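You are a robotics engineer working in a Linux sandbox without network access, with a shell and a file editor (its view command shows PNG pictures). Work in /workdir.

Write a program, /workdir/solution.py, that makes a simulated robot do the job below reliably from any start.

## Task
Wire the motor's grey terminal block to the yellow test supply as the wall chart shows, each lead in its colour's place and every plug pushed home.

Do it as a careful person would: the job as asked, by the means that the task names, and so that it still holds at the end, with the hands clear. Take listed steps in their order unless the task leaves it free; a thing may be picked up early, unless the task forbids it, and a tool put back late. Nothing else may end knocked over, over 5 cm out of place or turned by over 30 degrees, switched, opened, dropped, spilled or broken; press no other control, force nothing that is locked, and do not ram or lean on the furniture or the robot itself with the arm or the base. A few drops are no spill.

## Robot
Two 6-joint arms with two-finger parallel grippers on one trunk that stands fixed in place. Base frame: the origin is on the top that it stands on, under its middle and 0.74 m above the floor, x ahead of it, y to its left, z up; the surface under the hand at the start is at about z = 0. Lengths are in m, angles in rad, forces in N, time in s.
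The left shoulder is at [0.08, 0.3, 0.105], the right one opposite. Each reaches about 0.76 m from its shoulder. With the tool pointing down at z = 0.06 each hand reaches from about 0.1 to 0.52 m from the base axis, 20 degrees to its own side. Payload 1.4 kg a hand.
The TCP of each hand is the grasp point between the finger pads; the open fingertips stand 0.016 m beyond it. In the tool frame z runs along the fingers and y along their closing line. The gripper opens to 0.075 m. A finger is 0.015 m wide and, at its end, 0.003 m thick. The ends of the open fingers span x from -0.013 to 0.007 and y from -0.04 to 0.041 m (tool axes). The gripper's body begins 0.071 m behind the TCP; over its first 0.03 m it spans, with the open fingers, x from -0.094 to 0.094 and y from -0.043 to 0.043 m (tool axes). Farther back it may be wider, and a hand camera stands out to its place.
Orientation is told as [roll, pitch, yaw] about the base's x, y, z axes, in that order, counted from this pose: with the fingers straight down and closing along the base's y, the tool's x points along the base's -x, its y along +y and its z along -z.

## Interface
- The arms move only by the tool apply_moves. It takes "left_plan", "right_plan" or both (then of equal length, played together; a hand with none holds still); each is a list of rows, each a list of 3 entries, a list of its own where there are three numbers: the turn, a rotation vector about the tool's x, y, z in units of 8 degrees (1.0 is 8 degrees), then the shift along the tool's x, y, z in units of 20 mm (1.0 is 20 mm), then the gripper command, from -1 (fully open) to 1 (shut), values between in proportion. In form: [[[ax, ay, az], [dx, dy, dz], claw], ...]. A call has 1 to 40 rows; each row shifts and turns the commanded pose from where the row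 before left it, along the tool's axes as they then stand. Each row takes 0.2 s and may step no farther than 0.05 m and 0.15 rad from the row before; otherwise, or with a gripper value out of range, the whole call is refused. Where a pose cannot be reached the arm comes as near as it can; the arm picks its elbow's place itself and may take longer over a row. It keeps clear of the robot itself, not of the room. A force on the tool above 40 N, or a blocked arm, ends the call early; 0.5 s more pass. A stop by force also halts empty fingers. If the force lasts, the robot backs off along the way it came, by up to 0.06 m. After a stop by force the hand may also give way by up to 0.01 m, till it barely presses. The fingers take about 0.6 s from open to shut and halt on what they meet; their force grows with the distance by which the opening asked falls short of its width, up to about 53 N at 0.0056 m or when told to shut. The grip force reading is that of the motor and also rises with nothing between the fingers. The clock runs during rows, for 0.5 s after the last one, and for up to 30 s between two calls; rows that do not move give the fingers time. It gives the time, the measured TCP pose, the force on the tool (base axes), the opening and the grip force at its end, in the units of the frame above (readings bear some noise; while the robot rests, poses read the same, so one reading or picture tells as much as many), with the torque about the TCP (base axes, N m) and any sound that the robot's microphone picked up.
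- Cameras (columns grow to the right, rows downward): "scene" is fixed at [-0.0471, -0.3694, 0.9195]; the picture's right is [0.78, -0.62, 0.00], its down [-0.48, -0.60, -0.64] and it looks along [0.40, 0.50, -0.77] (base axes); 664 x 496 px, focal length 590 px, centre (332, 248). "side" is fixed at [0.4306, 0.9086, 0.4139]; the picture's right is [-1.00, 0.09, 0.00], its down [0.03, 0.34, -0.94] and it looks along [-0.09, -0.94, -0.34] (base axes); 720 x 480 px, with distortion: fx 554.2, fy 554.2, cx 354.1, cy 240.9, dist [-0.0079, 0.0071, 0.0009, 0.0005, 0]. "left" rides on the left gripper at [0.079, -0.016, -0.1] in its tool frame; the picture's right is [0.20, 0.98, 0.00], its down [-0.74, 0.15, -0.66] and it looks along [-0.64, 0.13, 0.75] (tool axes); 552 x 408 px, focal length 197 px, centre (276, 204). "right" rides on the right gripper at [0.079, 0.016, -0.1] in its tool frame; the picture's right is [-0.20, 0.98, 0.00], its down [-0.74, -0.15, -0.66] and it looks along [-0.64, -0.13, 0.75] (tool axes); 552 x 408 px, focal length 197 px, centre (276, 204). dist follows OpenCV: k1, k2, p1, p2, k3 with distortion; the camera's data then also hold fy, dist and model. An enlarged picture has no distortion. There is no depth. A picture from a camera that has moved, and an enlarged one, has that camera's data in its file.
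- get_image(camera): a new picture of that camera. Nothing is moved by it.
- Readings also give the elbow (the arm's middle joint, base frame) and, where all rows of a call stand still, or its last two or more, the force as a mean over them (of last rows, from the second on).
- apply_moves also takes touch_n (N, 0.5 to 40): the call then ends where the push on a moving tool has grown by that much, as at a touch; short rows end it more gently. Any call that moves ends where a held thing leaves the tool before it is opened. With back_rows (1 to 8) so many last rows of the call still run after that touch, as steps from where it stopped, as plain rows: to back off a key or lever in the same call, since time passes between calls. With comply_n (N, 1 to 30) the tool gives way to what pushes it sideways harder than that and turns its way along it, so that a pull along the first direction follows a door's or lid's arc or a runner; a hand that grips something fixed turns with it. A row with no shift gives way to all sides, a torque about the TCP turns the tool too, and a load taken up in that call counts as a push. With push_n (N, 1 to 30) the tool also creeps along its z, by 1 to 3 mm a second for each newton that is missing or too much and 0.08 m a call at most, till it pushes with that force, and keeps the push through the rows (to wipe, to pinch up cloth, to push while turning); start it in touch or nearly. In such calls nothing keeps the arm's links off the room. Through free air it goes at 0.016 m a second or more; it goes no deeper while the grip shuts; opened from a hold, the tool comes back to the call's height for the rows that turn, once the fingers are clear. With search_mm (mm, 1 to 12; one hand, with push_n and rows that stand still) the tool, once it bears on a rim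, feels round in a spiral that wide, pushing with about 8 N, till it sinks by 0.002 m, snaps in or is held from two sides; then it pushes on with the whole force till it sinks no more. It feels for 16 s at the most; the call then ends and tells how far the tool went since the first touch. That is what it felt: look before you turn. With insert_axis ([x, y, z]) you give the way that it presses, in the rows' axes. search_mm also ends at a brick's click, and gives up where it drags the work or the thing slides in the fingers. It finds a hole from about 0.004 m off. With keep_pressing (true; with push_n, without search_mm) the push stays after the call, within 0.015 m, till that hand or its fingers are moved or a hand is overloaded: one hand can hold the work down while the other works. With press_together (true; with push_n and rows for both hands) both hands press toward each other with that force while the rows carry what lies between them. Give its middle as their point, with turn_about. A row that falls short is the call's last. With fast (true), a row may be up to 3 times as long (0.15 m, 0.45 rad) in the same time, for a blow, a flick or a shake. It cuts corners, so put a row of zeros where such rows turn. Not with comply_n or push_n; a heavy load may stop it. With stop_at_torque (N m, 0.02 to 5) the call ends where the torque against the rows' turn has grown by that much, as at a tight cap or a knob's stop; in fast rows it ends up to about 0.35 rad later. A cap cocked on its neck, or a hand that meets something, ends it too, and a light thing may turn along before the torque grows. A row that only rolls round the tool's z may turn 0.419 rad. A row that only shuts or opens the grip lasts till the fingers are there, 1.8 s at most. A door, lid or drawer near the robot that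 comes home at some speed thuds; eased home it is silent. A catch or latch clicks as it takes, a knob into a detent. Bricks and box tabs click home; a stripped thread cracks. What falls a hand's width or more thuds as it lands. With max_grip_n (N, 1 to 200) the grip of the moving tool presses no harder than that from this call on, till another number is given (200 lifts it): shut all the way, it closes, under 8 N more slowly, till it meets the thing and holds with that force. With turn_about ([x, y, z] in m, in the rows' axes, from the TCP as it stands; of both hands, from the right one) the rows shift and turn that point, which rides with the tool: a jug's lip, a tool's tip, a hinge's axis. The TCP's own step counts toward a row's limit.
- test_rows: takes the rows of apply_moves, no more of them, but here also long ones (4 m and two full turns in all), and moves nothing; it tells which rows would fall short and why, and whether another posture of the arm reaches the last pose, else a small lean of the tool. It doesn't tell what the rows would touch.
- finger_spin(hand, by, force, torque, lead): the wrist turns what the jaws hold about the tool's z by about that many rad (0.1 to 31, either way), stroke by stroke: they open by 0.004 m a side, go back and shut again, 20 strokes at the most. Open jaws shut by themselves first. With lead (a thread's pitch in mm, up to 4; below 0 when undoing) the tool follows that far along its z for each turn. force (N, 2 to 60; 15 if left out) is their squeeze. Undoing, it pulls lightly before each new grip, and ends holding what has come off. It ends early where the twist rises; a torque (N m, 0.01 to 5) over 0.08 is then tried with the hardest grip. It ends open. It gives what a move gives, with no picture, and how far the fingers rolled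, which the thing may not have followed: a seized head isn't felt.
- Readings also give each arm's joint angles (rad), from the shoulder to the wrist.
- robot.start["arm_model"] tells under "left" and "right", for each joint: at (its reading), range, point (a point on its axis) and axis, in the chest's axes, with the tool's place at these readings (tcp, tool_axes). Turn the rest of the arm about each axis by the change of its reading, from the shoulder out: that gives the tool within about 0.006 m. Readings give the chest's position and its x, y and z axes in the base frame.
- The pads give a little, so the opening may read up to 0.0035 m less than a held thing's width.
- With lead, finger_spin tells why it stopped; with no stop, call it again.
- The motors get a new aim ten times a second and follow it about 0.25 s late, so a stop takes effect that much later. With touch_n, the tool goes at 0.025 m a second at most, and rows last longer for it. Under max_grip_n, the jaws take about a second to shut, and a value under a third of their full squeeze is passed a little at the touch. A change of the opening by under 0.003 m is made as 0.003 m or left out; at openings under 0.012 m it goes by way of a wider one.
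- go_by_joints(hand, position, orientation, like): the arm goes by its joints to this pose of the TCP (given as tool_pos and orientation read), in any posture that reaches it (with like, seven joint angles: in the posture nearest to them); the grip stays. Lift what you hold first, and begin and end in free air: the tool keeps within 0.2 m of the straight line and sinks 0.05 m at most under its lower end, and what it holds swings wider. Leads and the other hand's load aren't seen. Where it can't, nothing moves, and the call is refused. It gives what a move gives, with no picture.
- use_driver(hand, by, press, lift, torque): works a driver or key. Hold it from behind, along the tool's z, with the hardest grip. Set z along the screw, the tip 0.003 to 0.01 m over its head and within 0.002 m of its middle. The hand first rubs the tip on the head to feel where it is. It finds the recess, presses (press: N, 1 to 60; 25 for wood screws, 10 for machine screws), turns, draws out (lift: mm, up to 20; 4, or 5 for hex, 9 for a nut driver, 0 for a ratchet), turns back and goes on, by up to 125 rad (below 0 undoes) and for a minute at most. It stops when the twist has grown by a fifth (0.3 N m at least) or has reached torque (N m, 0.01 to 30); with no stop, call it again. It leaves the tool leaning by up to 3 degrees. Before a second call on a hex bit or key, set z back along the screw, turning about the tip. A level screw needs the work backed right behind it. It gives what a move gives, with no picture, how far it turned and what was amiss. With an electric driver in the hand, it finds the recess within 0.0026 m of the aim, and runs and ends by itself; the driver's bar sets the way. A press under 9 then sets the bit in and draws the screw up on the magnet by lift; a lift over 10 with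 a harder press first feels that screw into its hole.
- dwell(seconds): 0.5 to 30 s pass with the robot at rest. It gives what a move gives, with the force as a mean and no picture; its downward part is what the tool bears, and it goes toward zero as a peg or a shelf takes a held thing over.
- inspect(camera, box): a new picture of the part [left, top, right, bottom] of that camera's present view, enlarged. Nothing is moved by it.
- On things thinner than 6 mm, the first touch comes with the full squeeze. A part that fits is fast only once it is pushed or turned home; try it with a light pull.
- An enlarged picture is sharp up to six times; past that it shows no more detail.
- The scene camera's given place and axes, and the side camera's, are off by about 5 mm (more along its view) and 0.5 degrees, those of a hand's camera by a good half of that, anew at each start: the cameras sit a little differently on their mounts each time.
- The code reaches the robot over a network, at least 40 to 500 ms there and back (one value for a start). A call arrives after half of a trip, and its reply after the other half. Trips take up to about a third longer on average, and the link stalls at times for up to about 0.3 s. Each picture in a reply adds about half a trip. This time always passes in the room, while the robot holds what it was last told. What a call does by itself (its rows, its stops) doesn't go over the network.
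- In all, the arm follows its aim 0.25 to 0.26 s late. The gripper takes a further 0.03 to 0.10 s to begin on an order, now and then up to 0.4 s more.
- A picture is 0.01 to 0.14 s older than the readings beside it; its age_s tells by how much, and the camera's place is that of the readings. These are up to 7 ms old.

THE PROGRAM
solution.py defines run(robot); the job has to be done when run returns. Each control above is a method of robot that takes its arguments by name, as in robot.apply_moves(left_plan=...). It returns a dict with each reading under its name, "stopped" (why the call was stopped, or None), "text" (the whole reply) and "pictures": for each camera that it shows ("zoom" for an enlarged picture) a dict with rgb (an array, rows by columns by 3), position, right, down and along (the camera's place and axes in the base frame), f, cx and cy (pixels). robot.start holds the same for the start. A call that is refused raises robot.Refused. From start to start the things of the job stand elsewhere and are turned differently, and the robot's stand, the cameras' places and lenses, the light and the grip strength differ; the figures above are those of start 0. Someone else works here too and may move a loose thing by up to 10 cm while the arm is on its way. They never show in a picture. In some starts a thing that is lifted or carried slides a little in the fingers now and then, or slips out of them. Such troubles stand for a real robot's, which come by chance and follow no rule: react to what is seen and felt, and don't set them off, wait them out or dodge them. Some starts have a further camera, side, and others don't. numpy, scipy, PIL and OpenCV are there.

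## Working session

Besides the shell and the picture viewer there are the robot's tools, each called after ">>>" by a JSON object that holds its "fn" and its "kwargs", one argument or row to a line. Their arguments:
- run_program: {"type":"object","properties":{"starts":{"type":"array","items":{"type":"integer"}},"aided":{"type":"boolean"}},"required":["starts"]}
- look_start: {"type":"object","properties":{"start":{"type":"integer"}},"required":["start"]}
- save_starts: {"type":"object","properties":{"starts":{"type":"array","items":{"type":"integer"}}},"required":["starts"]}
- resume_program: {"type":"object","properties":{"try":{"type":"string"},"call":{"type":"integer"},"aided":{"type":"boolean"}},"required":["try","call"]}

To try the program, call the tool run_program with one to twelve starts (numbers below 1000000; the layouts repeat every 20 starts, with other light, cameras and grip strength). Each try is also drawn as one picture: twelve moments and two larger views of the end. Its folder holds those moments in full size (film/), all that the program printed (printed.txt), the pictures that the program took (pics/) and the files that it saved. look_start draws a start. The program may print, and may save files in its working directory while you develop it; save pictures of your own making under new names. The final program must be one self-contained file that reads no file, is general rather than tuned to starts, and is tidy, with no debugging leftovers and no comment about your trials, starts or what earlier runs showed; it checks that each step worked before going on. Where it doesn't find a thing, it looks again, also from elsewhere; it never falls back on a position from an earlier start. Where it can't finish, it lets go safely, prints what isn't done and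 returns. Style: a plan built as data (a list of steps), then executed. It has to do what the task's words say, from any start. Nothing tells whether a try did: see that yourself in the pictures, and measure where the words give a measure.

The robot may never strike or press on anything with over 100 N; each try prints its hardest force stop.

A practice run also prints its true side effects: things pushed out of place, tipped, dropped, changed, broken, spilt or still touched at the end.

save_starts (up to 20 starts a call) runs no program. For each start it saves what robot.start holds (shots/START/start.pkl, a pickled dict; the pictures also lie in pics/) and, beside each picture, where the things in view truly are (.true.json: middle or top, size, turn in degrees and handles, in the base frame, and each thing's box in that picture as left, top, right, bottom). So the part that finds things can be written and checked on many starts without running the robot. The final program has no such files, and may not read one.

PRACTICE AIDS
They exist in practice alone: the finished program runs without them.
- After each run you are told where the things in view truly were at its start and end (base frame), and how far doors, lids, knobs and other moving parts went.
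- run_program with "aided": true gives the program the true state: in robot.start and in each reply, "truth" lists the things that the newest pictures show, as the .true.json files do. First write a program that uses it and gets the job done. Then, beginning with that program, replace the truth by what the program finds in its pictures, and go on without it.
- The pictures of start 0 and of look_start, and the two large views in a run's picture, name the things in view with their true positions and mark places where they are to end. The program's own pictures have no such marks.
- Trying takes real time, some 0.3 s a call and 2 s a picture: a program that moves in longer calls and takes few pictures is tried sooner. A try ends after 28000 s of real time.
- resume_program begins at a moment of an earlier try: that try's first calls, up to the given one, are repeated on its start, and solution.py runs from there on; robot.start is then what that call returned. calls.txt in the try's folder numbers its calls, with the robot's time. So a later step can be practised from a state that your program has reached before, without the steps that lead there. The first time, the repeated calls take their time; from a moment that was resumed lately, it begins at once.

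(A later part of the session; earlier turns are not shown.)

View /workdir/v/a.png

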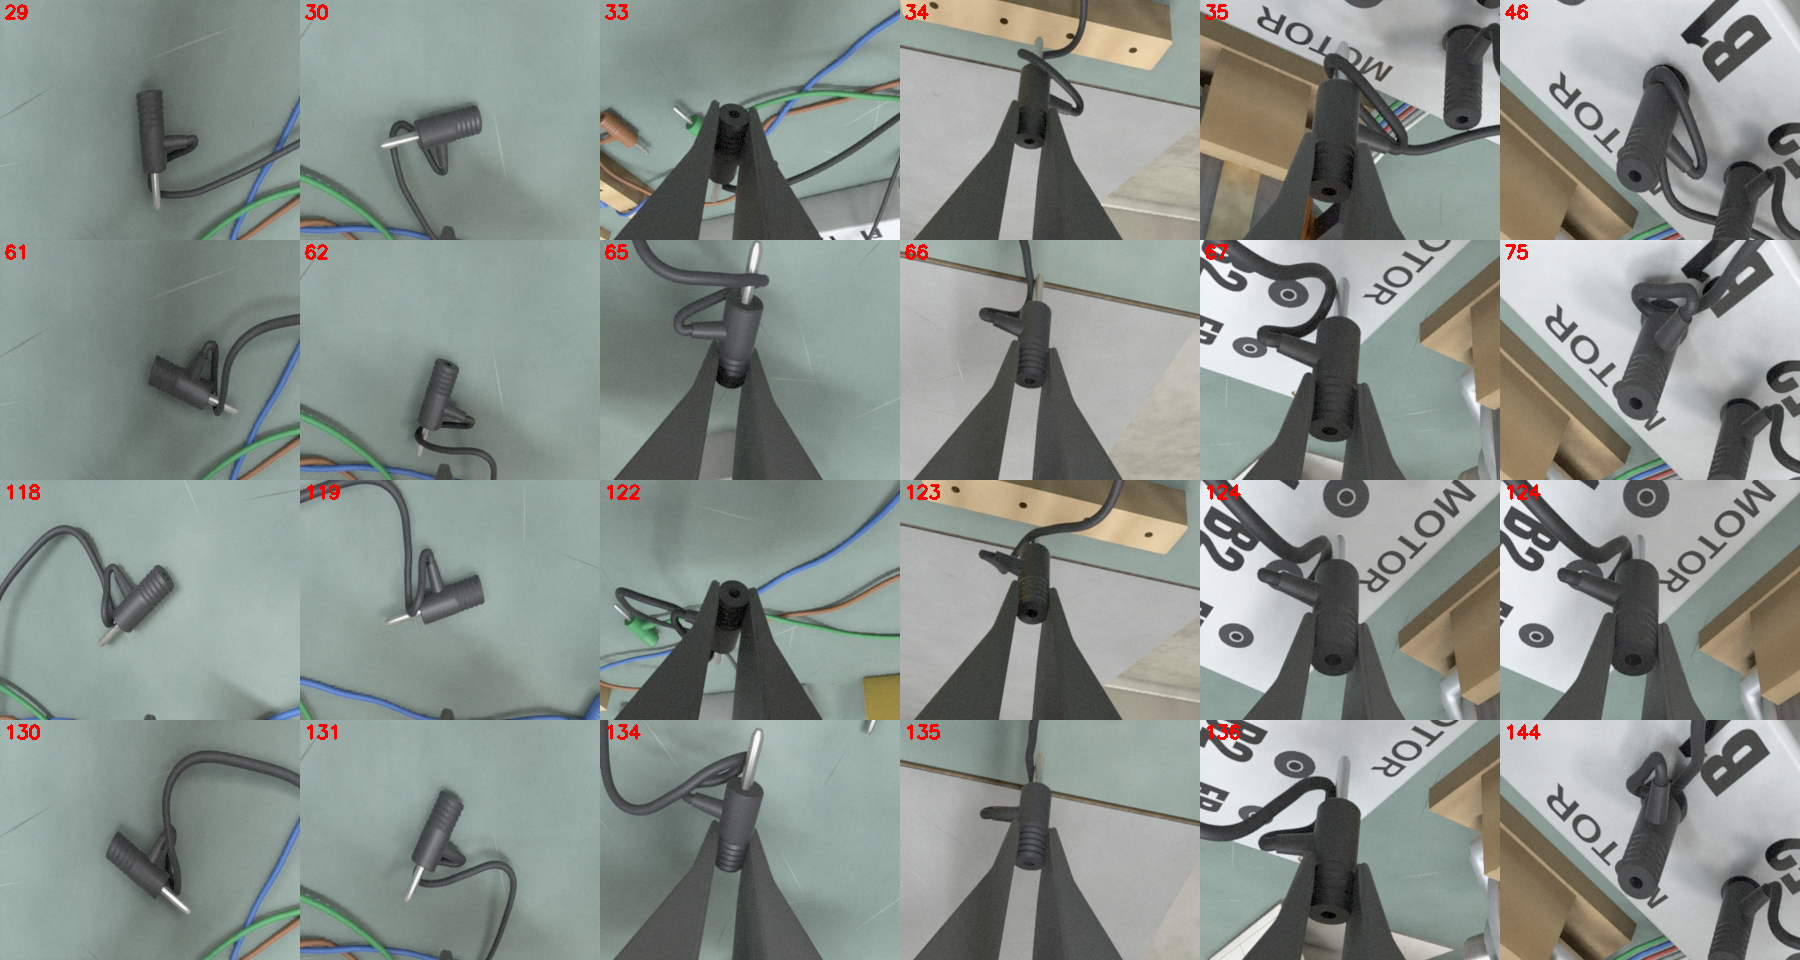

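```bash
cd /workdir && wc -l src/*.py && cat src/h_wirer.py
```

```text
   106 src/a_head.py
   249 src/b_arm.py
   133 src/c_view.py
   282 src/d_plug.py
   133 src/e_bench.py
   308 src/f_job.py
   333 src/g_handler.py
   356 src/h_wirer.py
    57 src/i_plan.py
    48 src/z_data.py
    13 src/z_dev.py
    18 src/z_res.py
    23 src/z_self.py
  2059 total
# ---------------------------------------------------------------------------- plugging in

PIVOT_HEIGHT = 0.009
TOUCH_DEPTH = 0.0033  # how far below a surface the pin's tip is reckoned to be when it stands on it
# The steps of a push: the force (N), how deep the pin must be for it (m), and how far the hand rocks (rad).
PUSH = [(8, -1, 0), (13, -1, 0), (17, 0.006, 0), (20, 0.009, 0), (24, 0.009, 0)]
FIRM_PUSH = PUSH + [(28, 0.009, 0), (26, 0.009, 0.03), (30, 0.009, 0.05), (32, 0.009, 0.08)]
ROCKING = level(np.arange(15) * np.pi / 6) * np.r_[0.5, np.ones(12), 0.5, 0][:, None]
PECKS = [(0, 0), (0, 0), (0.001, 0), (0, 0.001), (-0.001, 0), (0, -0.001)]  # along and across the line of sight
SWEEPS = [0, 2.3, -0.8]  # the ways to brush a cord off a socket, as angles from the front
HOME_GAP = 0.0009


def upright_axes(axis, roll):
    """The tool's axes with which an axis in the tool points straight down, for each roll."""
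    hung = HANG @ axis
    return turn(2, roll) @ from_vector(unit(np.cross(hung, -UP) + 1e-12) * np.arccos(-hung[2])) @ HANG


def tilt_of(held):
    return np.arctan2(held.axis[0], held.axis[2])


class Wirer(Handler):
    """Turns plugs upright and plugs them in."""

    def __init__(self, robot, hand):
        super().__init__(robot, hand)
        self.held_views = []
        self.visits, self.home, self.once_home = Counter(), set(), set()

    def see_held(self, box, tilts, least, fresh=False):
        """Measure how the plug sits in the fingers, from this view and the earlier ones."""
        self.check_grip()
        view = self.camera.take(box).moved(*self.camera.mount())
        self.held_views = ([] if fresh else self.held_views[-2:]) + [view]
        masks = [paint(view, self.white, 2.5 * view.scale(PAD))[self.colour] for view in self.held_views]
        held, quality = fit_held(self.held_views, masks, np.radians(tilts))
        if quality > least:
            self.take_hold(held)
        return quality > least

    def pivot_path(self, contact, inward, side, leans, slants):
        """The joints that bring the pin to the contact, right the plug about it, and then the tool."""
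        lean = np.interp((0, 0, 0, 0, 0.1, 0.35, 0.6, 0.85, 1), (0, 1), leans)[:, None]
        slant = np.interp((0, 0, 0.22, 0.47, 0.72, 0.9, 1, 1, 1), (0, 1), slants)[:, None]
        x, z = side * (np.cos(lean) * inward - np.sin(lean) * UP), -np.cos(lean) * UP - np.sin(lean) * inward
        axes = stack(x, np.cross(z, x), z)
        pads = contact - np.linalg.norm(self.held.tip() - PAD) * (np.sin(slant) * inward - np.cos(slant) * UP)
        pads[0] -= 0.012 * inward
        return self.arm.inverse(pads - apply(axes, PAD), axes)

    def plan_pivot(self, target):
        """The best path on any rack that turns the plug in the fingers to the target tilt."""
        arm, tilt, best = self.arm, tilt_of(self.held), None
        side, sweep = (1 if tilt > target else -1), abs(tilt - target)
        firsts = [slant for slant in np.radians([45, 35, 54, 62, 25, 72]) if abs(side * tilt - slant) < 0.95]
        for rack, facing, along, (worse, first), last in product(
                self.bench.racks, (-1, 1), np.arange(-0.06, 0.061, 0.01), enumerate(firsts[:4]), np.radians([12, 24])):
            first = min(first, last + sweep)
            inward = facing * level(rack.pose[3] + np.pi / 2)
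            contact = np.r_[rack.pose[:2], PIVOT_HEIGHT] + along * level(rack.pose[3]) - (RACK_WIDTH / 2 + PIN_RADIUS) * inward
            path = self.pivot_path(contact, inward, side, (side * tilt - first, side * target - last), (first, last))
            margin = arm.margin(path).min()
            if margin < 0.05 or not rack.proven:
                continue
            outline = arm.outline(path, 0.013)
            room = min(self.bench.clearance(outline).min(), outline[..., 2].min() - 0.008)
            ground = contact - np.outer(np.arange(-0.01, 0.05, 0.01), inward)
            cost = (10 * max(0.2 - margin, 0) + 100 * max(0.02 - room, 0) + 3 * max(1.1 - path[:, 2].min(), 0)
                    + 0.3 * worse + 50 * self.tension(contact)
                    + 2 * self.crowding(ground, self.colour, 0.03).max() + 2 * np.linalg.norm(contact - arm.place_of(PAD)))
            if room > 0.004 and (best is None or cost < best[0]):
                best = cost, path, contact, inward
        if best is None:
            raise Trouble('no rack can be reached to turn the plug on')
        return best[1:]

    def loosen(self):
        """Ease the grip so far that the plug can turn in it."""
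        for _ in range(3):
            self.arm.grip(0, 6)
            if self.arm.reading('gripper_force') < 13:
                return
            self.arm.grip(0)

    def pivot(self, target):
        """Lean the pin on a rack with a light grip, so that the plug turns in the fingers."""
        arm, lever = self.arm, np.linalg.norm(self.held.tip() - PAD)
        path, contact, inward = self.plan_pivot(target)
        places, axes = arm.forward(path)
        gaps = (contact - places - axes @ PAD) @ inward
        self.approach(path[0], 0.06 * UP)
        self.loosen()
        force = lift = 0.0
        for count in range(len(path) + 1):
            before, after = np.minimum((count, count + 1), len(path) - 1)
            pad, rates = arm.place_of(PAD), inward @ arm.jacobian(path[after], PAD)
            gap = (contact - pad) @ inward
            lack = 0.8 * (gap - gaps[before]) / (rates @ (rates / STIFFNESS))
            force = np.clip(force + lack + 2 * (count == 1), 0, 8 * (count > 0))
            height = PIVOT_HEIGHT + np.sqrt(lever ** 2 - np.clip(gap, 0, gaps[1]) ** 2)
            lift = np.clip(lift + 0.5 * (height - pad[2]), -0.012, 0.008)
            goal = arm.shifted(path[after], lift * UP)
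            arm.glide([goal + share * (path[before] - path[after]) for share in (2 / 3, 1 / 3, 0)], force * rates)
        arm.relax()
        arm.grip(0)
        self.take_hold(held_plug(np.array([target, 0, 0, HOLD, 0])))
        arm.glide(arm.line(arm.joints(), 0.005 * UP - 0.015 * inward))
        self.rise(0.1)

    def plan_insertion(self, held, socket):
        """The cost and the tool's axes for putting the plug, held like this, into the socket."""
        arm = self.arm
        axes = upright_axes(held.axis, np.radians(np.arange(0, 360, 5)))
        hover, touch, home = (arm.inverse(socket + height * UP - apply(axes, held.tip()), axes)
                              for height in (0.02, 0, -PIN_LENGTH))
        margin = np.min([arm.margin(q) for q in (hover, touch, home)], 0)
        room = self.bench.clearance(arm.outline(home, 0.026))
        cord = self.cord_side * axes[:, :, 1] @ self.bench.front()
        rim = socket + DISC_RADIUS * level(np.arange(8) * np.pi / 4) + 0.002 * UP
        cost = (1 - cord + 15 * np.maximum(0.15 - margin, 0) + 100 * np.maximum(0.01 - room, 0)
                + 8 * np.maximum(1.25 - touch[:, 2], 0) + 3 * self.bench.hides(self.camera.pose(touch)[0][:, None], rim).mean(1))
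        cost[(margin < 0.04) | (room < 0.003) | (touch[:, 2] < 1.0)] = np.inf
        return cost.min(), axes[np.argmin(cost)]

    def turn_upright(self, name):
        """Turn the plug in the fingers until the socket can be reached with it upright."""
        socket = self.bench.socket(name)
        targets = np.radians([16, 20, 24, 28, 32, 36])
        costs = [np.mean([self.plan_insertion(held_plug(np.array([target + off, 0, 0, HOLD, 0])), socket)[0]
                          for off in (-0.06, 0.06)]) + 4 * target for target in targets]
        for tries_left in (3, 2, 1, 0):
            for again in (False, True):
                if again:
                    yaw = self.arm.aim[0] + 0.2 * np.sign(heading(socket - self.arm.base) - self.arm.aim[0])
                    self.travel(self.arm.inverse(self.arm.base + 0.25 * level(yaw) + 0.15 * UP,
                                                 turn(2, yaw) @ turn(1, -0.3) @ HANG))
                if self.see_held(HAND_BOX, np.arange(-120, 121, 4), 0.4, fresh=True) or tries_left == 3:
                    break
            else:
                raise Trouble('the plug is not seen in the fingers')
            if 0.08 < tilt_of(self.held) < 0.72 and self.plan_insertion(self.held, socket)[0] < np.inf:
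                return
            if tries_left:
                self.pivot(targets[np.argmin(costs) if tilt_of(self.held) > -0.6 else 0])
        raise Trouble('the plug does not turn upright')

    def see_socket(self, socket):
        """Where the socket shows from here; where it was known to be if it is hidden."""
        seen, quality = fit_socket(self.camera.zoom(socket, 0.02), socket, 0.006)
        return seen if quality > 0.3 else socket

    def see_pin(self, fresh=False):
        tilts = np.degrees(tilt_of(self.held)) + np.arange(-24, 25, 3)
        return self.see_held(HELD_BOX, tilts, 0.5, fresh)

    def hover(self, socket):
        """Settle with the pin above the socket."""
        arm = self.arm
        cost, axes = self.plan_insertion(self.held, socket)
        if cost == np.inf or not 0 < tilt_of(self.held) < 0.8:
            raise Trouble('the socket cannot be reached with the plug held like this')
        q = arm.inverse(socket - axes @ self.held.tip(), axes)
        q[1] += 0.02 / arm.jacobian(q, self.held.tip())[2, 1]
        if np.abs(q - arm.aim).max() > 0.3:
            self.approach(q, 0.015 * UP + 0.07 * self.bench.front())
        arm.settle(q)

    def line_up(self, socket):
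        """Bring the pin above the socket by eye; returns where the socket shows."""
        for fresh in (True, False):
            self.hover(socket)
            if not self.see_pin(fresh):
                raise Trouble('the plug is not seen in the fingers')
            socket = self.see_socket(socket)
        return socket

    def covered(self, socket, colours):
        """Whether a cord of one of these colours runs across the socket."""
        view = self.camera.zoom(socket, 0.02)
        masks = paint(view, self.white, view.scale(socket))
        ring = view.project(socket + (DISC_RADIUS + 0.0025) * level(np.arange(72) * np.pi / 36))
        return any(np.mean(sample(masks[colour], ring) > 0.7) > 0.08 for colour in colours)

    def sweep(self, socket, angle):
        """Draw the pin closely past the socket's mouth, to brush off a cord that lies there."""
        arm, tip, way = self.arm, self.held.tip(), turn(2, angle) @ self.bench.front()
        start = socket - 0.015 * way + 0.004 * np.cross(UP, way)
        arm.nod(tip, socket[2] + 0.015)
        arm.glide(arm.line(arm.joints(), (start - arm.place_of(tip)) * [1, 1, 0] + 0.001 * UP))
        for _ in range(3):
            arm.nod(tip, socket[2] - TOUCH_DEPTH + 0.0015)
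            arm.glide(arm.line(arm.joints(), 0.016 * way, step=0.008))
        self.rise(arm.place_of(PAD)[2] + 0.025)

    def press(self, place, axes, force, rock=0.0):
        """Press down along the pin, which stands at this place; tells whether the plug snapped home."""
        arm, tip, snaps = self.arm, self.held.tip(), self.arm.heard['snap']
        axes = from_vector(rock * ROCKING if rock else ROCKING[-1:]) @ axes
        q = arm.inverse(np.r_[place[:2], arm.place_of(tip)[2]] - axes @ tip, axes)
        goals = q - force * arm.jacobian(q[-1], tip)[2] / STIFFNESS
        with suppress(Trouble):
            arm.play(arm.through(*goals, step=0.008) + [goals[-1]])
        self.check_grip()
        return arm.heard['snap'] > snaps

    def push(self, socket, steps):
        """Press ever harder, and straight once the pin is in; then ease off. Tells whether the plug is home."""
        arm, home, axes = self.arm, False, self.arm.pose()[1]
        place = np.r_[arm.place_of(self.held.tip())[:2], socket[2]]
        upright = from_vector(np.cross(axes @ turn(1, -0.012) @ self.held.axis, -UP)) @ axes
        for force, deep, rock in steps:
            off = arm.place_of(self.held.tip()) - place
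            if home or -off[2] < deep or -off[2] < 0.009 and np.hypot(*off[:2]) > 0.003 + force / 6000:
                break
            axes = upright if deep > 0 else axes
            home = self.press(place, axes, force, rock)
        for force in (22, 15, 6, 0, -3, 0) if home else (force / 2, 5, 0):
            self.press(place, axes, force)
        arm.relax()
        return home

    def peck(self, socket, depth, lead):
        """Set the pin down where it shows in line with the socket's mouth, and push.

        Returns whether the plug went home, and where the pin stands, from the point aimed at.
        """
        arm, tip = self.arm, self.held.tip()
        for _ in range(2):
            socket = self.see_socket(socket)
            sight = socket - self.camera.whole.place
            goal = socket - depth * sight / sight[2]
            if not arm.trim(tip, goal + lead):
                break
        arm.nod(tip, goal[2] - 0.002, tries=1)
        return self.push(socket, FIRM_PUSH), arm.place_of(tip) - goal

    def seek(self, socket):
        """Peck for the socket's mouth, learning from each miss; tells whether the plug went home."""
        arm, depth, drift = self.arm, TOUCH_DEPTH, 0 * UP
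        arm.trim(self.held.tip(), socket, within=0.001)
        axes = turn(2, heading(socket - self.camera.whole.place))
        for count, aside in enumerate(PECKS):
            arm.nod(self.held.tip(), socket[2] + 0.007)
            self.see_pin(fresh=count > 0)
            lead = axes[:, :2] @ aside - drift
            home, off = self.peck(socket, depth, lead)
            if home or off[2] < -0.006:
                return home
            depth = np.clip(depth + 0.0005 - off[2], 0.0015, 0.0065)
            drift += ((off - lead).clip(-0.002, 0.002) * [1, 1, 0] - drift) / (count + 1.4)
        return False

    def insert(self, name):
        """Guide the upright plug into the socket and push it home.

        The lead's own cord mostly hangs clear; it is brushed aside only if the socket has resisted before.
        """
        socket, misses = self.bench.socket(name), 0
        sweeps = list(np.roll(SWEEPS, -(self.visits[name] // 3)))
        colours = [colour for colour in COLOURS if colour != self.colour or self.visits[name]]
        self.visits[name] += 1
        while misses < 2:
            socket = self.line_up(socket)
            if sweeps and self.covered(socket, colours):
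                self.sweep(socket, sweeps.pop(0))
            elif self.seek(socket):
                return
            else:
                misses += 1
                self.rise(socket[2] + PIN_LENGTH + BODY_LENGTH + 0.015)
                if sweeps and misses < 2:
                    self.sweep(socket, sweeps.pop(0))
        raise Trouble('the plug does not go into the socket')

    def see_standing(self, colour, socket, spread):
        """The plug that stands in the socket, from two views so far apart; None if there is none."""
        views, sights = [], []
        self.arm.grip(0)
        for aside in (-spread, spread):
            sight = unit(aside * level(self.bench.block.pose[3]) - self.bench.front() - UP)
            sight = self.look_at(socket + BODY_LENGTH * UP, 0.17, sight, unlike=sights)
            sights += [] if sight is None else [sight]
            views.append(self.camera.zoom(socket + BODY_LENGTH / 2 * UP, 0.035))
        masks = [paint(view, self.white, view.scale(socket))[colour] for view in views]
        plug, quality = fit_standing(views, masks, socket)
        return plug if quality > 0.5 else None

    def check(self, colour, name):
        """Note whether a plug stands in the socket, and whether it is home. Returns it, or None."""
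        socket, plug = self.bench.socket(name), None
        self.bench.plugged[name] = colour
        for spread in (0.5, 0.9):
            plug = self.see_standing(colour, socket, spread) or plug
            if plug and plug.along(BODY_LENGTH)[2] < socket[2] + HOME_GAP:
                self.home.add(name)
                self.once_home.add(name)
                break
        if not plug:
            del self.bench.plugged[name]
            self.guesses[colour].append(socket + 0.02 * UP)
        return plug

    def loose_plug(self, colour):
        """A loose plug of this lead that can be taken; or None, after moving the lead to make it so."""
        finds = self.find_plugs(colour, 2)
        if not finds or self.trouble_with(colour, finds[0]) > 2 * EASY:
            self.survey()
            finds = self.find_plugs(colour, 4)
        if finds and self.trouble_with(colour, finds[0]) < np.inf:
            return finds[0]
        return self.fetch(colour, finds)

    def mend(self, colour, name, plug):
        """Push a plug that has slid up home again.

        One that has not been home stands on a cord: it is drawn out and laid down, where the cord can untwist.
        """
        del self.bench.plugged[name]
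        find = Find(plug, self.plan_grasp(plug, np.zeros((0, 3)), HOLD), None, False)
        if not find.grasp:
            raise Trouble('the raised plug cannot be taken')
        if name in self.once_home:
            self.once_home.remove(name)
            self.take(colour, find)
            self.push(self.bench.socket(name), PUSH)
            self.leave(name)
        else:
            self.pick(colour, find)
            self.lay_down()

    def leave(self, name):
        """Let go of the plug in the socket and check it; after the last one, all are to be checked again."""
        colour = self.bench.plugged[name] = self.colour
        self.let_go()
        if len(self.bench.plugged) == len(SOCKETS):
            self.home.clear()
        self.check(colour, name)

    def wire(self, colour, name):
        """Make one try at getting a plug of this lead home in the socket."""
        standing = self.check(colour, name) if self.visits[name] else None
        if name in self.home:
            return
        if standing:
            return self.mend(colour, name, standing)
        self.once_home.discard(name)
        find = self.loose_plug(colour)
        if find:
            self.pick(colour, find)
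            self.turn_upright(name)
            self.guesses[colour] = []
            self.insert(name)
            self.leave(name)
```

```bash
cd /workdir && cat src/a_head.py src/b_arm.py src/i_plan.py
```

```text
"""Wire the motor's terminal block to the test supply as the wall chart shows.

One arm does the work. It calibrates itself on the sockets, then takes the plugs one by one:
it picks a plug up by its rear end, turns it upright in the fingers by leaning its pin on the
side of a wooden rack, guides the pin into its socket by eye and pushes it home.
"""
from collections import Counter, defaultdict, namedtuple
from contextlib import suppress
from copy import copy
from itertools import product

import cv2
import numpy as np
from scipy.optimize import least_squares
from scipy.sparse.csgraph import dijkstra
from scipy.spatial import cKDTree, distance_matrix
from scipy.spatial.transform import Rotation

# The parts' dimensions (m).
SOCKET_PITCH, DISC_RADIUS, RING_HEIGHT = 0.042, 0.008, 0.0008
SUPPLY_TOP, BLOCK_TOP = 0.055, 0.040
RACK_TOP, RACK_LENGTH, RACK_WIDTH, RACK_PITCH, RACK_HOLE = 0.024, 0.15, 0.025, 0.038, 0.0023
BODY_RADIUS, BODY_LENGTH, PIN_RADIUS, PIN_LENGTH, TIP_RADIUS = 0.00645, 0.031, 0.002, 0.018, 0.0013
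BOSS_FROM_REAR, BOSS_REACH, BOSS_RADIUS, REAR_RADIUS, REAR_HOLE = 0.020, 0.0155, 0.003, 0.006, 0.0022
CORD_LENGTH = 0.42

SOCKETS = ('L', 'N', 'E', 'F1', 'F2', 'B1', 'B2', 'FR')
UP = np.array([0.0, 0.0, 1.0])


class Trouble(Exception):
    """A step did not work out."""


class Snag(Trouble):
    """Something holds the hand back."""


# ---------------------------------------------------------------------------- geometry

def unit(v):
    return v / np.linalg.norm(v, axis=-1, keepdims=True)


def dot(a, b):
    return np.sum(a * b, axis=-1)


def apply(matrix, vector):
    return np.einsum('...ij,...j->...i', matrix, np.asarray(vector, float))


def stack(*parts):
    return np.stack(np.broadcast_arrays(*parts), axis=-1)


def level(angle):
    """The horizontal unit vector with this heading."""
    return stack(np.cos(angle), np.sin(angle), 0.0)


def heading(v):
    return np.arctan2(v[..., 1], v[..., 0])


def turn(axis, angle):
    """Rotation matrices about the x (0), y (1) or z (2) axis."""
    matrix = np.zeros(np.shape(angle) + (3, 3))
    i, j = (axis + 1) % 3, (axis + 2) % 3
    matrix[..., axis, axis] = 1
    matrix[..., i, i] = matrix[..., j, j] = np.cos(angle)
    matrix[..., j, i] = np.sin(angle)
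    matrix[..., i, j] = -np.sin(angle)
    return matrix


def from_vector(vector):
    return Rotation.from_rotvec(vector).as_matrix()


def to_vector(matrix):
    return Rotation.from_matrix(matrix).as_rotvec()


def grid(*values):
    """All combinations of the values, as one flat array for each."""
    return [axis.ravel() for axis in np.meshgrid(*values, indexing='ij')]


def from_segment(points, start, end):
    """The distances of a set of points from a line segment."""
    points, way = points - start[..., None, :], (end - start)[..., None, :]
    return np.linalg.norm(points - np.clip(dot(points, way) / dot(way, way), 0, 1)[..., None] * way, axis=-1)


def search(score, starts, spread, rounds=9, size=300):
    """The best parameters and their score: the best starts are varied at random, ever less."""
    random, tried = np.random.default_rng(0), np.asarray(starts, float)
    for shrink in np.geomspace(1, 0.04, rounds):
        best = tried[np.argsort(-score(tried))[:10]]
        changes = shrink * np.asarray(spread) * random.normal(size=(size, len(spread)))
        tried = np.vstack([best, best[random.integers(len(best), size=size)] + changes])
    scores = score(tried)
    return tried[np.argmax(scores)], scores.max()


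# ---------------------------------------------------------------------------- the arm

HANG = np.diag([-1.0, 1.0, -1.0])
SHOULDER, UPPER_ARM = np.array([0.02, 0, 0.105]), np.array([0, 0, 0.264])
FOREARM, WRIST_LINK = np.array([0.245, 0, 0.06]), np.array([0, 0, -0.074])
WRIST_TO_TCP = np.array([0.044, 0, 0.1663])
LOWEST = np.array([-2.58, -1.536, 0.035, -1.536, -1.536, -2.059])
HIGHEST = np.array([2.58, 2.059, 3.054, 1.536, 1.536, 2.059])
STIFFNESS = np.array([80.0, 80, 80, 10, 10, 10])
FRICTION = np.array([5, 13, 9, 10, 9, 7]) / 1000
SHAKE = np.outer([1.8, -1.6, 1.3, -1.1, 0.9, -0.7, 0.4, 0], FRICTION * [1, 1, -1, 1, -1, 1])
USUAL_ERRORS = np.r_[np.zeros(6), 0.02, 0, 0.03, 0.01]
OPEN = 0.075
FINGER = np.array([  # along a finger from its end: z, the lowest and the highest x, and the thickness
    (0.016, -0.005, 0.007, 0.003), (0.004, -0.017, 0.007, 0.005), (-0.008, -0.029, 0.008, 0.007),
    (-0.022, -0.043, 0.009, 0.011), (-0.036, -0.06, 0.011, 0.016), (-0.046, -0.096, 0.012, 0.018)])
PALM = np.vstack([stack(*grid(np.linspace(-0.096, 0.012, 5), np.linspace(-0.045, 0.045, 5), -0.062)),
                  stack(*grid((0.05, 0.094), (-0.03, 0, 0.03), -0.09))])
BULK = np.array([  # balls that the robot keeps off its own body: x, y, z in the tool frame, and the radius
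    (0, 0.02, 0.004, 0.008), (0, -0.02, 0.004, 0.008), (-0.067, 0.043, -0.065, 0.03), (-0.067, -0.043, -0.065, 0.03),
    (-0.004, 0.053, -0.056, 0.014), (-0.004, -0.053, -0.056, 0.014), (-0.056, 0, -0.159, 0.042),
    (0.084, -0.02, -0.107, 0.018)])
TRUNK = ((np.array([0.025, 0, 0]), np.array([-0.127, 0, 0.4]), 0.033),  # its pole and foot: two ends and a radius
         (np.array([-0.019, 0, 0]), np.array([-0.019, 0, 0.029]), 0.072))


def finger_profile(z):
    return [np.interp(-z, -FINGER[:, 0], column) for column in FINGER.T[1:]]


def fingers_meet(points, opening, spare):
    """Which of the points, in the tool frame, lie between or in the fingers."""
    x, y, z = np.moveaxis(points, -1, 0)
    low, high, thickness = finger_profile(z)
    return (x > low - spare) & (x < high + spare) & (np.abs(y) < opening / 2 + thickness + spare) & (z < 0.016 + spare)


class Arm:
    """One arm. Joints and poses are true ones; the calibration links them to the readings."""

    def __init__(self, robot, hand):
        self.robot, self.hand = robot, hand
        self.side = 1 if hand == 'left' else -1
        self.base = np.array([0.06, 0.3 * self.side, 0])
        self.errors, self.bias = USUAL_ERRORS, np.zeros(6)
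        self.reply = robot.start
        self.aim = None
        self.opening = OPEN
        self.heard = Counter()

    def links(self, q):
        """The elbow, the wrist's two joints and the tool's axes."""
        plane = turn(2, q[..., 0])
        elbow = self.base + apply(plane, SHOULDER + apply(turn(1, q[..., 1]), UPPER_ARM))
        knuckle = elbow + apply(plane @ turn(1, q[..., 1] + q[..., 2] - np.pi / 2), FOREARM)
        bent = plane @ turn(1, q[..., 1:4].sum(-1) - np.pi)
        axes = bent @ turn(0, q[..., 4]) @ turn(2, q[..., 5]) @ HANG
        return elbow, knuckle, knuckle + apply(bent, WRIST_LINK), axes

    def forward(self, q):
        wrist, axes = self.links(q)[2:]
        return wrist + apply(axes, WRIST_TO_TCP), axes

    def inverse(self, place, axes):
        """The joints for a pose; the elbow is straight where it is out of reach."""
        wrist = place - apply(axes, WRIST_TO_TCP) - self.base
        yaw = heading(wrist)
        local = turn(2, -yaw) @ axes @ HANG
        pitch = np.arctan2(local[..., 0, 2], local[..., 2, 2])
        out = np.hypot(wrist[..., 0], wrist[..., 1]) - WRIST_LINK[2] * np.sin(pitch) - SHOULDER[0]
        high = wrist[..., 2] - WRIST_LINK[2] * np.cos(pitch) - SHOULDER[2]
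        upper, fore, span = UPPER_ARM[2], np.linalg.norm(FOREARM), np.hypot(out, high)
        cosines = np.array([(upper ** 2 + span ** 2 - fore ** 2) / (2 * upper * span),
                            (span ** 2 - upper ** 2 - fore ** 2) / (2 * upper * fore)]).clip(-1, 1)
        shoulder = np.arctan2(out, high) - np.arccos(cosines[0])
        elbow = np.arctan2(FOREARM[2], FOREARM[0]) + np.arccos(cosines[1])
        return stack(yaw, shoulder, elbow, pitch + np.pi - shoulder - elbow,
                     np.arcsin(np.clip(-local[..., 1, 2], -1, 1)),
                     np.arctan2(local[..., 1, 0], local[..., 1, 1]))

    def error(self, q, errors=None):
        """True minus read joints: an offset for each, and a sag under the arm's weight."""
        errors = self.errors if errors is None else errors
        elbow, knuckle, wrist, axes = self.links(q)
        out, palm = level(q[..., 0]), wrist + 0.07 * axes[..., 2]
        levers = stack(0.0, dot(elbow + knuckle - 2 * self.base, out) / 2, dot(knuckle - elbow, out),
                       dot(palm - knuckle, out), dot(wrist - palm, np.cross(UP, out)), 0.0)
        return errors[:6] + levers * np.r_[0, errors[6:], 0]

    def margin(self, q):
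        """How far the joints are from their ends, from a straight elbow and from a touch of the body (rad)."""
        read = q - self.error(q)
        elbow, _, wrist, axes = self.links(read)
        shoulder = self.base + apply(turn(2, read[..., 0]), SHOULDER)
        balls = wrist[..., None, :] + (WRIST_TO_TCP + BULK[:, :3] * [1, self.side, 1]) @ np.swapaxes(axes, -1, -2)
        gap = np.min([(from_segment(balls, start, end) - radius - BULK[:, 3]).min(-1) for start, end, radius in (
            (self.base, shoulder, 0.047), (shoulder, elbow, 0.041), *TRUNK)], 0)
        ends = np.minimum(read - LOWEST, HIGHEST - read).min(-1)
        return np.min([ends, read[..., 2] - 0.5, 10 * (gap - 0.004)], 0)

    def jacobian(self, q, point):
        place, axes = self.forward(q + np.vstack([np.zeros(6), 1e-5 * np.eye(6)]))
        moved = place + apply(axes, point)
        return (moved[1:] - moved[0]).T / 1e-5

    def outline(self, q, opening):
        """Points on the hand's surface, in the base frame."""
        z, share, side = grid((0.016, 0.01, 0.004, -0.002, -0.008, -0.022, -0.036, -0.046), (0, 0.5, 1), (-1, 1))
        low, high, thickness = finger_profile(z)
        points = np.vstack([stack(low + share * (high - low), side * (opening / 2 + thickness), z), PALM])
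        place, axes = self.forward(q)
        return place[..., None, :] + points @ np.swapaxes(axes, -1, -2)

    def reading(self, name):
        return self.reply[f'{self.hand}_{name}']

    def read_pose(self):
        axes = Rotation.from_euler('xyz', self.reading('orientation')).as_matrix() @ HANG
        return np.array(self.reading('tool_pos')), axes

    def joints(self):
        read = self.inverse(*self.read_pose())
        return read + self.error(read)

    def pose(self):
        return self.forward(self.joints())

    def command(self, q):
        """The pose to ask for so that the joints truly come to q."""
        return self.forward(q - self.error(q - self.error(q)) - self.bias)

    def jump(self, q):
        """Go to q by the joints; the commanded pose is known afresh from there."""
        place, axes = self.command(q)
        angles = Rotation.from_matrix(axes @ HANG).as_euler('xyz')
        self.reply = self.robot.go_by_joints(
            hand=self.hand, position=place.tolist(), orientation=angles.tolist())
        self.aim = q

    def rows(self, path):
        places, axes = self.command(np.vstack([self.aim, *path]))
        back = np.swapaxes(axes[:-1], -1, -2)
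        turns = to_vector(back @ axes[1:]) / np.radians(8)
        shifts = apply(back, np.diff(places, axis=0)) / 0.02
        claw = float(1 - 2 * self.opening / OPEN)
        return [[a.tolist(), b.tolist(), claw] for a, b in zip(turns, shifts)]

    def play(self, path, **options):
        """Run through these joints, one row each, listening for plugs that go in or come out."""
        for first in range(0, len(path), 40):
            part = path[first:first + 40]
            self.reply = self.robot.apply_moves(**{f'{self.hand}_plan': self.rows(part)}, **options)
            self.aim = part[-1]
            self.heard.update(sound for sound in ('snap', 'pop') if sound in self.reply['text'])
            if self.reply['stopped'] or 'out of reach' in self.reply['text']:
                reason = self.reply['stopped'] or 'out of reach'
                self.aim = self.joints()
                with suppress(self.robot.Refused):
                    self.jump(self.aim)
                raise Trouble(f'the arm stopped: {reason}')

    def through(self, *goals, step=0.04, start=None):
        """A path through the goals, straight in the joints, with rows of at most step."""
        path, last = [], self.aim if start is None else start
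        for goal in goals:
            places, axes = self.forward(np.linspace(last, goal, 17))
            shift = np.linalg.norm(np.diff(places, axis=0), axis=1).max()
            spin = np.linalg.norm(to_vector(np.swapaxes(axes[:-1], 1, 2) @ axes[1:]), axis=1).max()
            count = int(16 * max(shift / step, spin / 0.14)) + 1
            path += list(np.linspace(last, goal, count + 1)[1:])
            last = goal
        return path

    def shifted(self, q, shift):
        """The joints with the tool shifted; it leans outward as far as the wrist needs."""
        place, axes = self.forward(q)
        leans = np.array([0] + [sign * angle for angle in np.arange(0.05, 0.8, 0.05) for sign in (-1, 1)])
        plane = turn(2, q[0])
        options = self.inverse(place + shift, plane @ turn(1, leans) @ plane.T @ axes)
        usable = np.flatnonzero(self.margin(options) > 0.02)
        if not usable.size:
            raise Trouble('the way is out of reach')
        return options[usable[0]]

    def line(self, q, shift, step=0.02):
        """A straight path that begins at q."""
        count = int(np.linalg.norm(shift) / 0.02) + 1
        goals = [self.shifted(q, shift * (k + 1) / count) for k in range(count)]
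        return [q] + self.through(*goals, step=step, start=q)

    def settle(self, q):
        """Go to q with a fading shake, which frees the joints of their friction and shows their bias."""
        for _ in range(2):
            self.play(self.through(q + SHAKE[0], step=0.02) + list(q + SHAKE[1:]))
            change = np.clip(self.joints() - q + self.bias, -0.03, 0.03) - self.bias
            self.bias, self.aim = self.bias + change, q + change
            if np.all(np.abs(change) < 0.7 * FRICTION):
                break

    def glide(self, path, load=0.0):
        """Run through a path, leading each joint by its friction and by this load (N m)."""
        steps = np.diff([2 * path[0] - path[1], *path], axis=0)
        lead = FRICTION * np.tanh(8 * steps / (np.abs(steps).max(1, keepdims=True) + 1e-9))
        self.play(self.through(*(path + lead + load / STIFFNESS)))

    def place_of(self, point):
        place, axes = self.pose()
        return place + axes @ point

    def relax(self):
        """Ask for the joints as they are, so that the arm pushes on nothing."""
        self.play(self.through(self.joints()))

    def trim(self, point, goal, way=None, within=0.0005):
        """Bend the wrist until a point of the tool would come to the goal by going on this way.

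        Without a way, it is the one that the shoulder alone gives. Tells whether it had to.
        """
        for count in range(7):
            q = self.joints()
            rates = self.jacobian(q, point)
            rates = stack(rates[:, 3], rates[:, 4], rates[:, 1] if way is None else way)
            bend = np.linalg.solve(rates, goal - self.place_of(point))[:2]
            wanted = np.abs(bend) * np.linalg.norm(rates[:, :2], axis=0) > within
            if not wanted.any() or np.abs(bend).max() > 0.15:
                break
            lead = np.sign(bend) * np.maximum(np.sign(bend) * (self.aim - q)[3:5], 0.6 * FRICTION[3:5])
            q[3:5] += wanted * (bend + lead)
            self.play([q])
        self.relax()
        return count > 0

    def nod(self, point, height, tries=3):
        """Bring a point of the tool to this height by the shoulder alone."""
        for _ in range(tries):
            q, miss = self.joints(), height - self.place_of(point)[2]
            if abs(miss) < 0.002:
                break
            change = miss / self.jacobian(q, point)[2, 1]
            goal = self.aim.copy()
            goal[1] = q[1] + change + np.sign(change) * max(np.sign(change) * (self.aim - q)[1], FRICTION[1])
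            self.play(self.through(goal, step=0.005) + [goal])

    def grip(self, opening, force=200):
        self.opening = opening
        self.play([self.aim] * 2, max_grip_n=force)
        return self.reading('grip_width')


# ---------------------------------------------------------------------------- the job

PREPARATION = [Wirer.find_sockets, Wirer.calibrate, Wirer.find_racks]
WIRING = [  # the chart, in an order that leaves no cord lying across a socket that is still to be used
    ('black', 'F2'), ('black', 'B1'), ('green', 'E'), ('blue', 'N'),
    ('brown', 'F1'), ('brown', 'L'), ('blue', 'B2'), ('green', 'FR'),
]
TRIES, TIME_LIMIT = 16, 7000


def prepare(robot):
    """Park the idle arm, and get the working arm to know the bench; None if it cannot."""
    idle = Arm(robot, 'right')
    idle.jump(rest_pose(idle, 0.7))
    for _ in range(3):
        try:
            wirer = Wirer(robot, 'left')
            for step in PREPARATION:
                step(wirer)
            return wirer
        except Exception as trouble:
            print(f'Getting to know the bench: {trouble}')
    return None


def execute(wirer, steps):
    """Do the steps; one that fails four times waits for the others. Returns the sockets whose plugs are home.

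    All plugs are looked at again when the last one is in, and whenever one is heard to pop out.
    """
    tries = Counter()
    while wirer.arm.reply['t'] < TIME_LIMIT:
        waiting = [(colour, name) for colour, name in steps if name not in wirer.home and tries[name] < TRIES]
        if not waiting:
            break
        colour, name = min(waiting, key=lambda step: tries[step[1]] // 4)
        try:
            wirer.wire(colour, name)
        except Exception as trouble:
            print(f'The {colour} lead to {name}: {trouble}')
            wirer.recover(isinstance(trouble, Snag))
        tries[name] = 0 if name in wirer.home else tries[name] + 1
        if wirer.arm.heard.pop('pop', 0):
            wirer.home.clear()
    with suppress(Trouble, wirer.arm.robot.Refused):
        wirer.withdraw()
    return wirer.home


def run(robot):
    wirer = prepare(robot)
    home = execute(wirer, WIRING) if wirer else set()
    for colour, name in WIRING:
        if name not in home:
            print(f'Not done: the {colour} lead is not home in {name}.')
```

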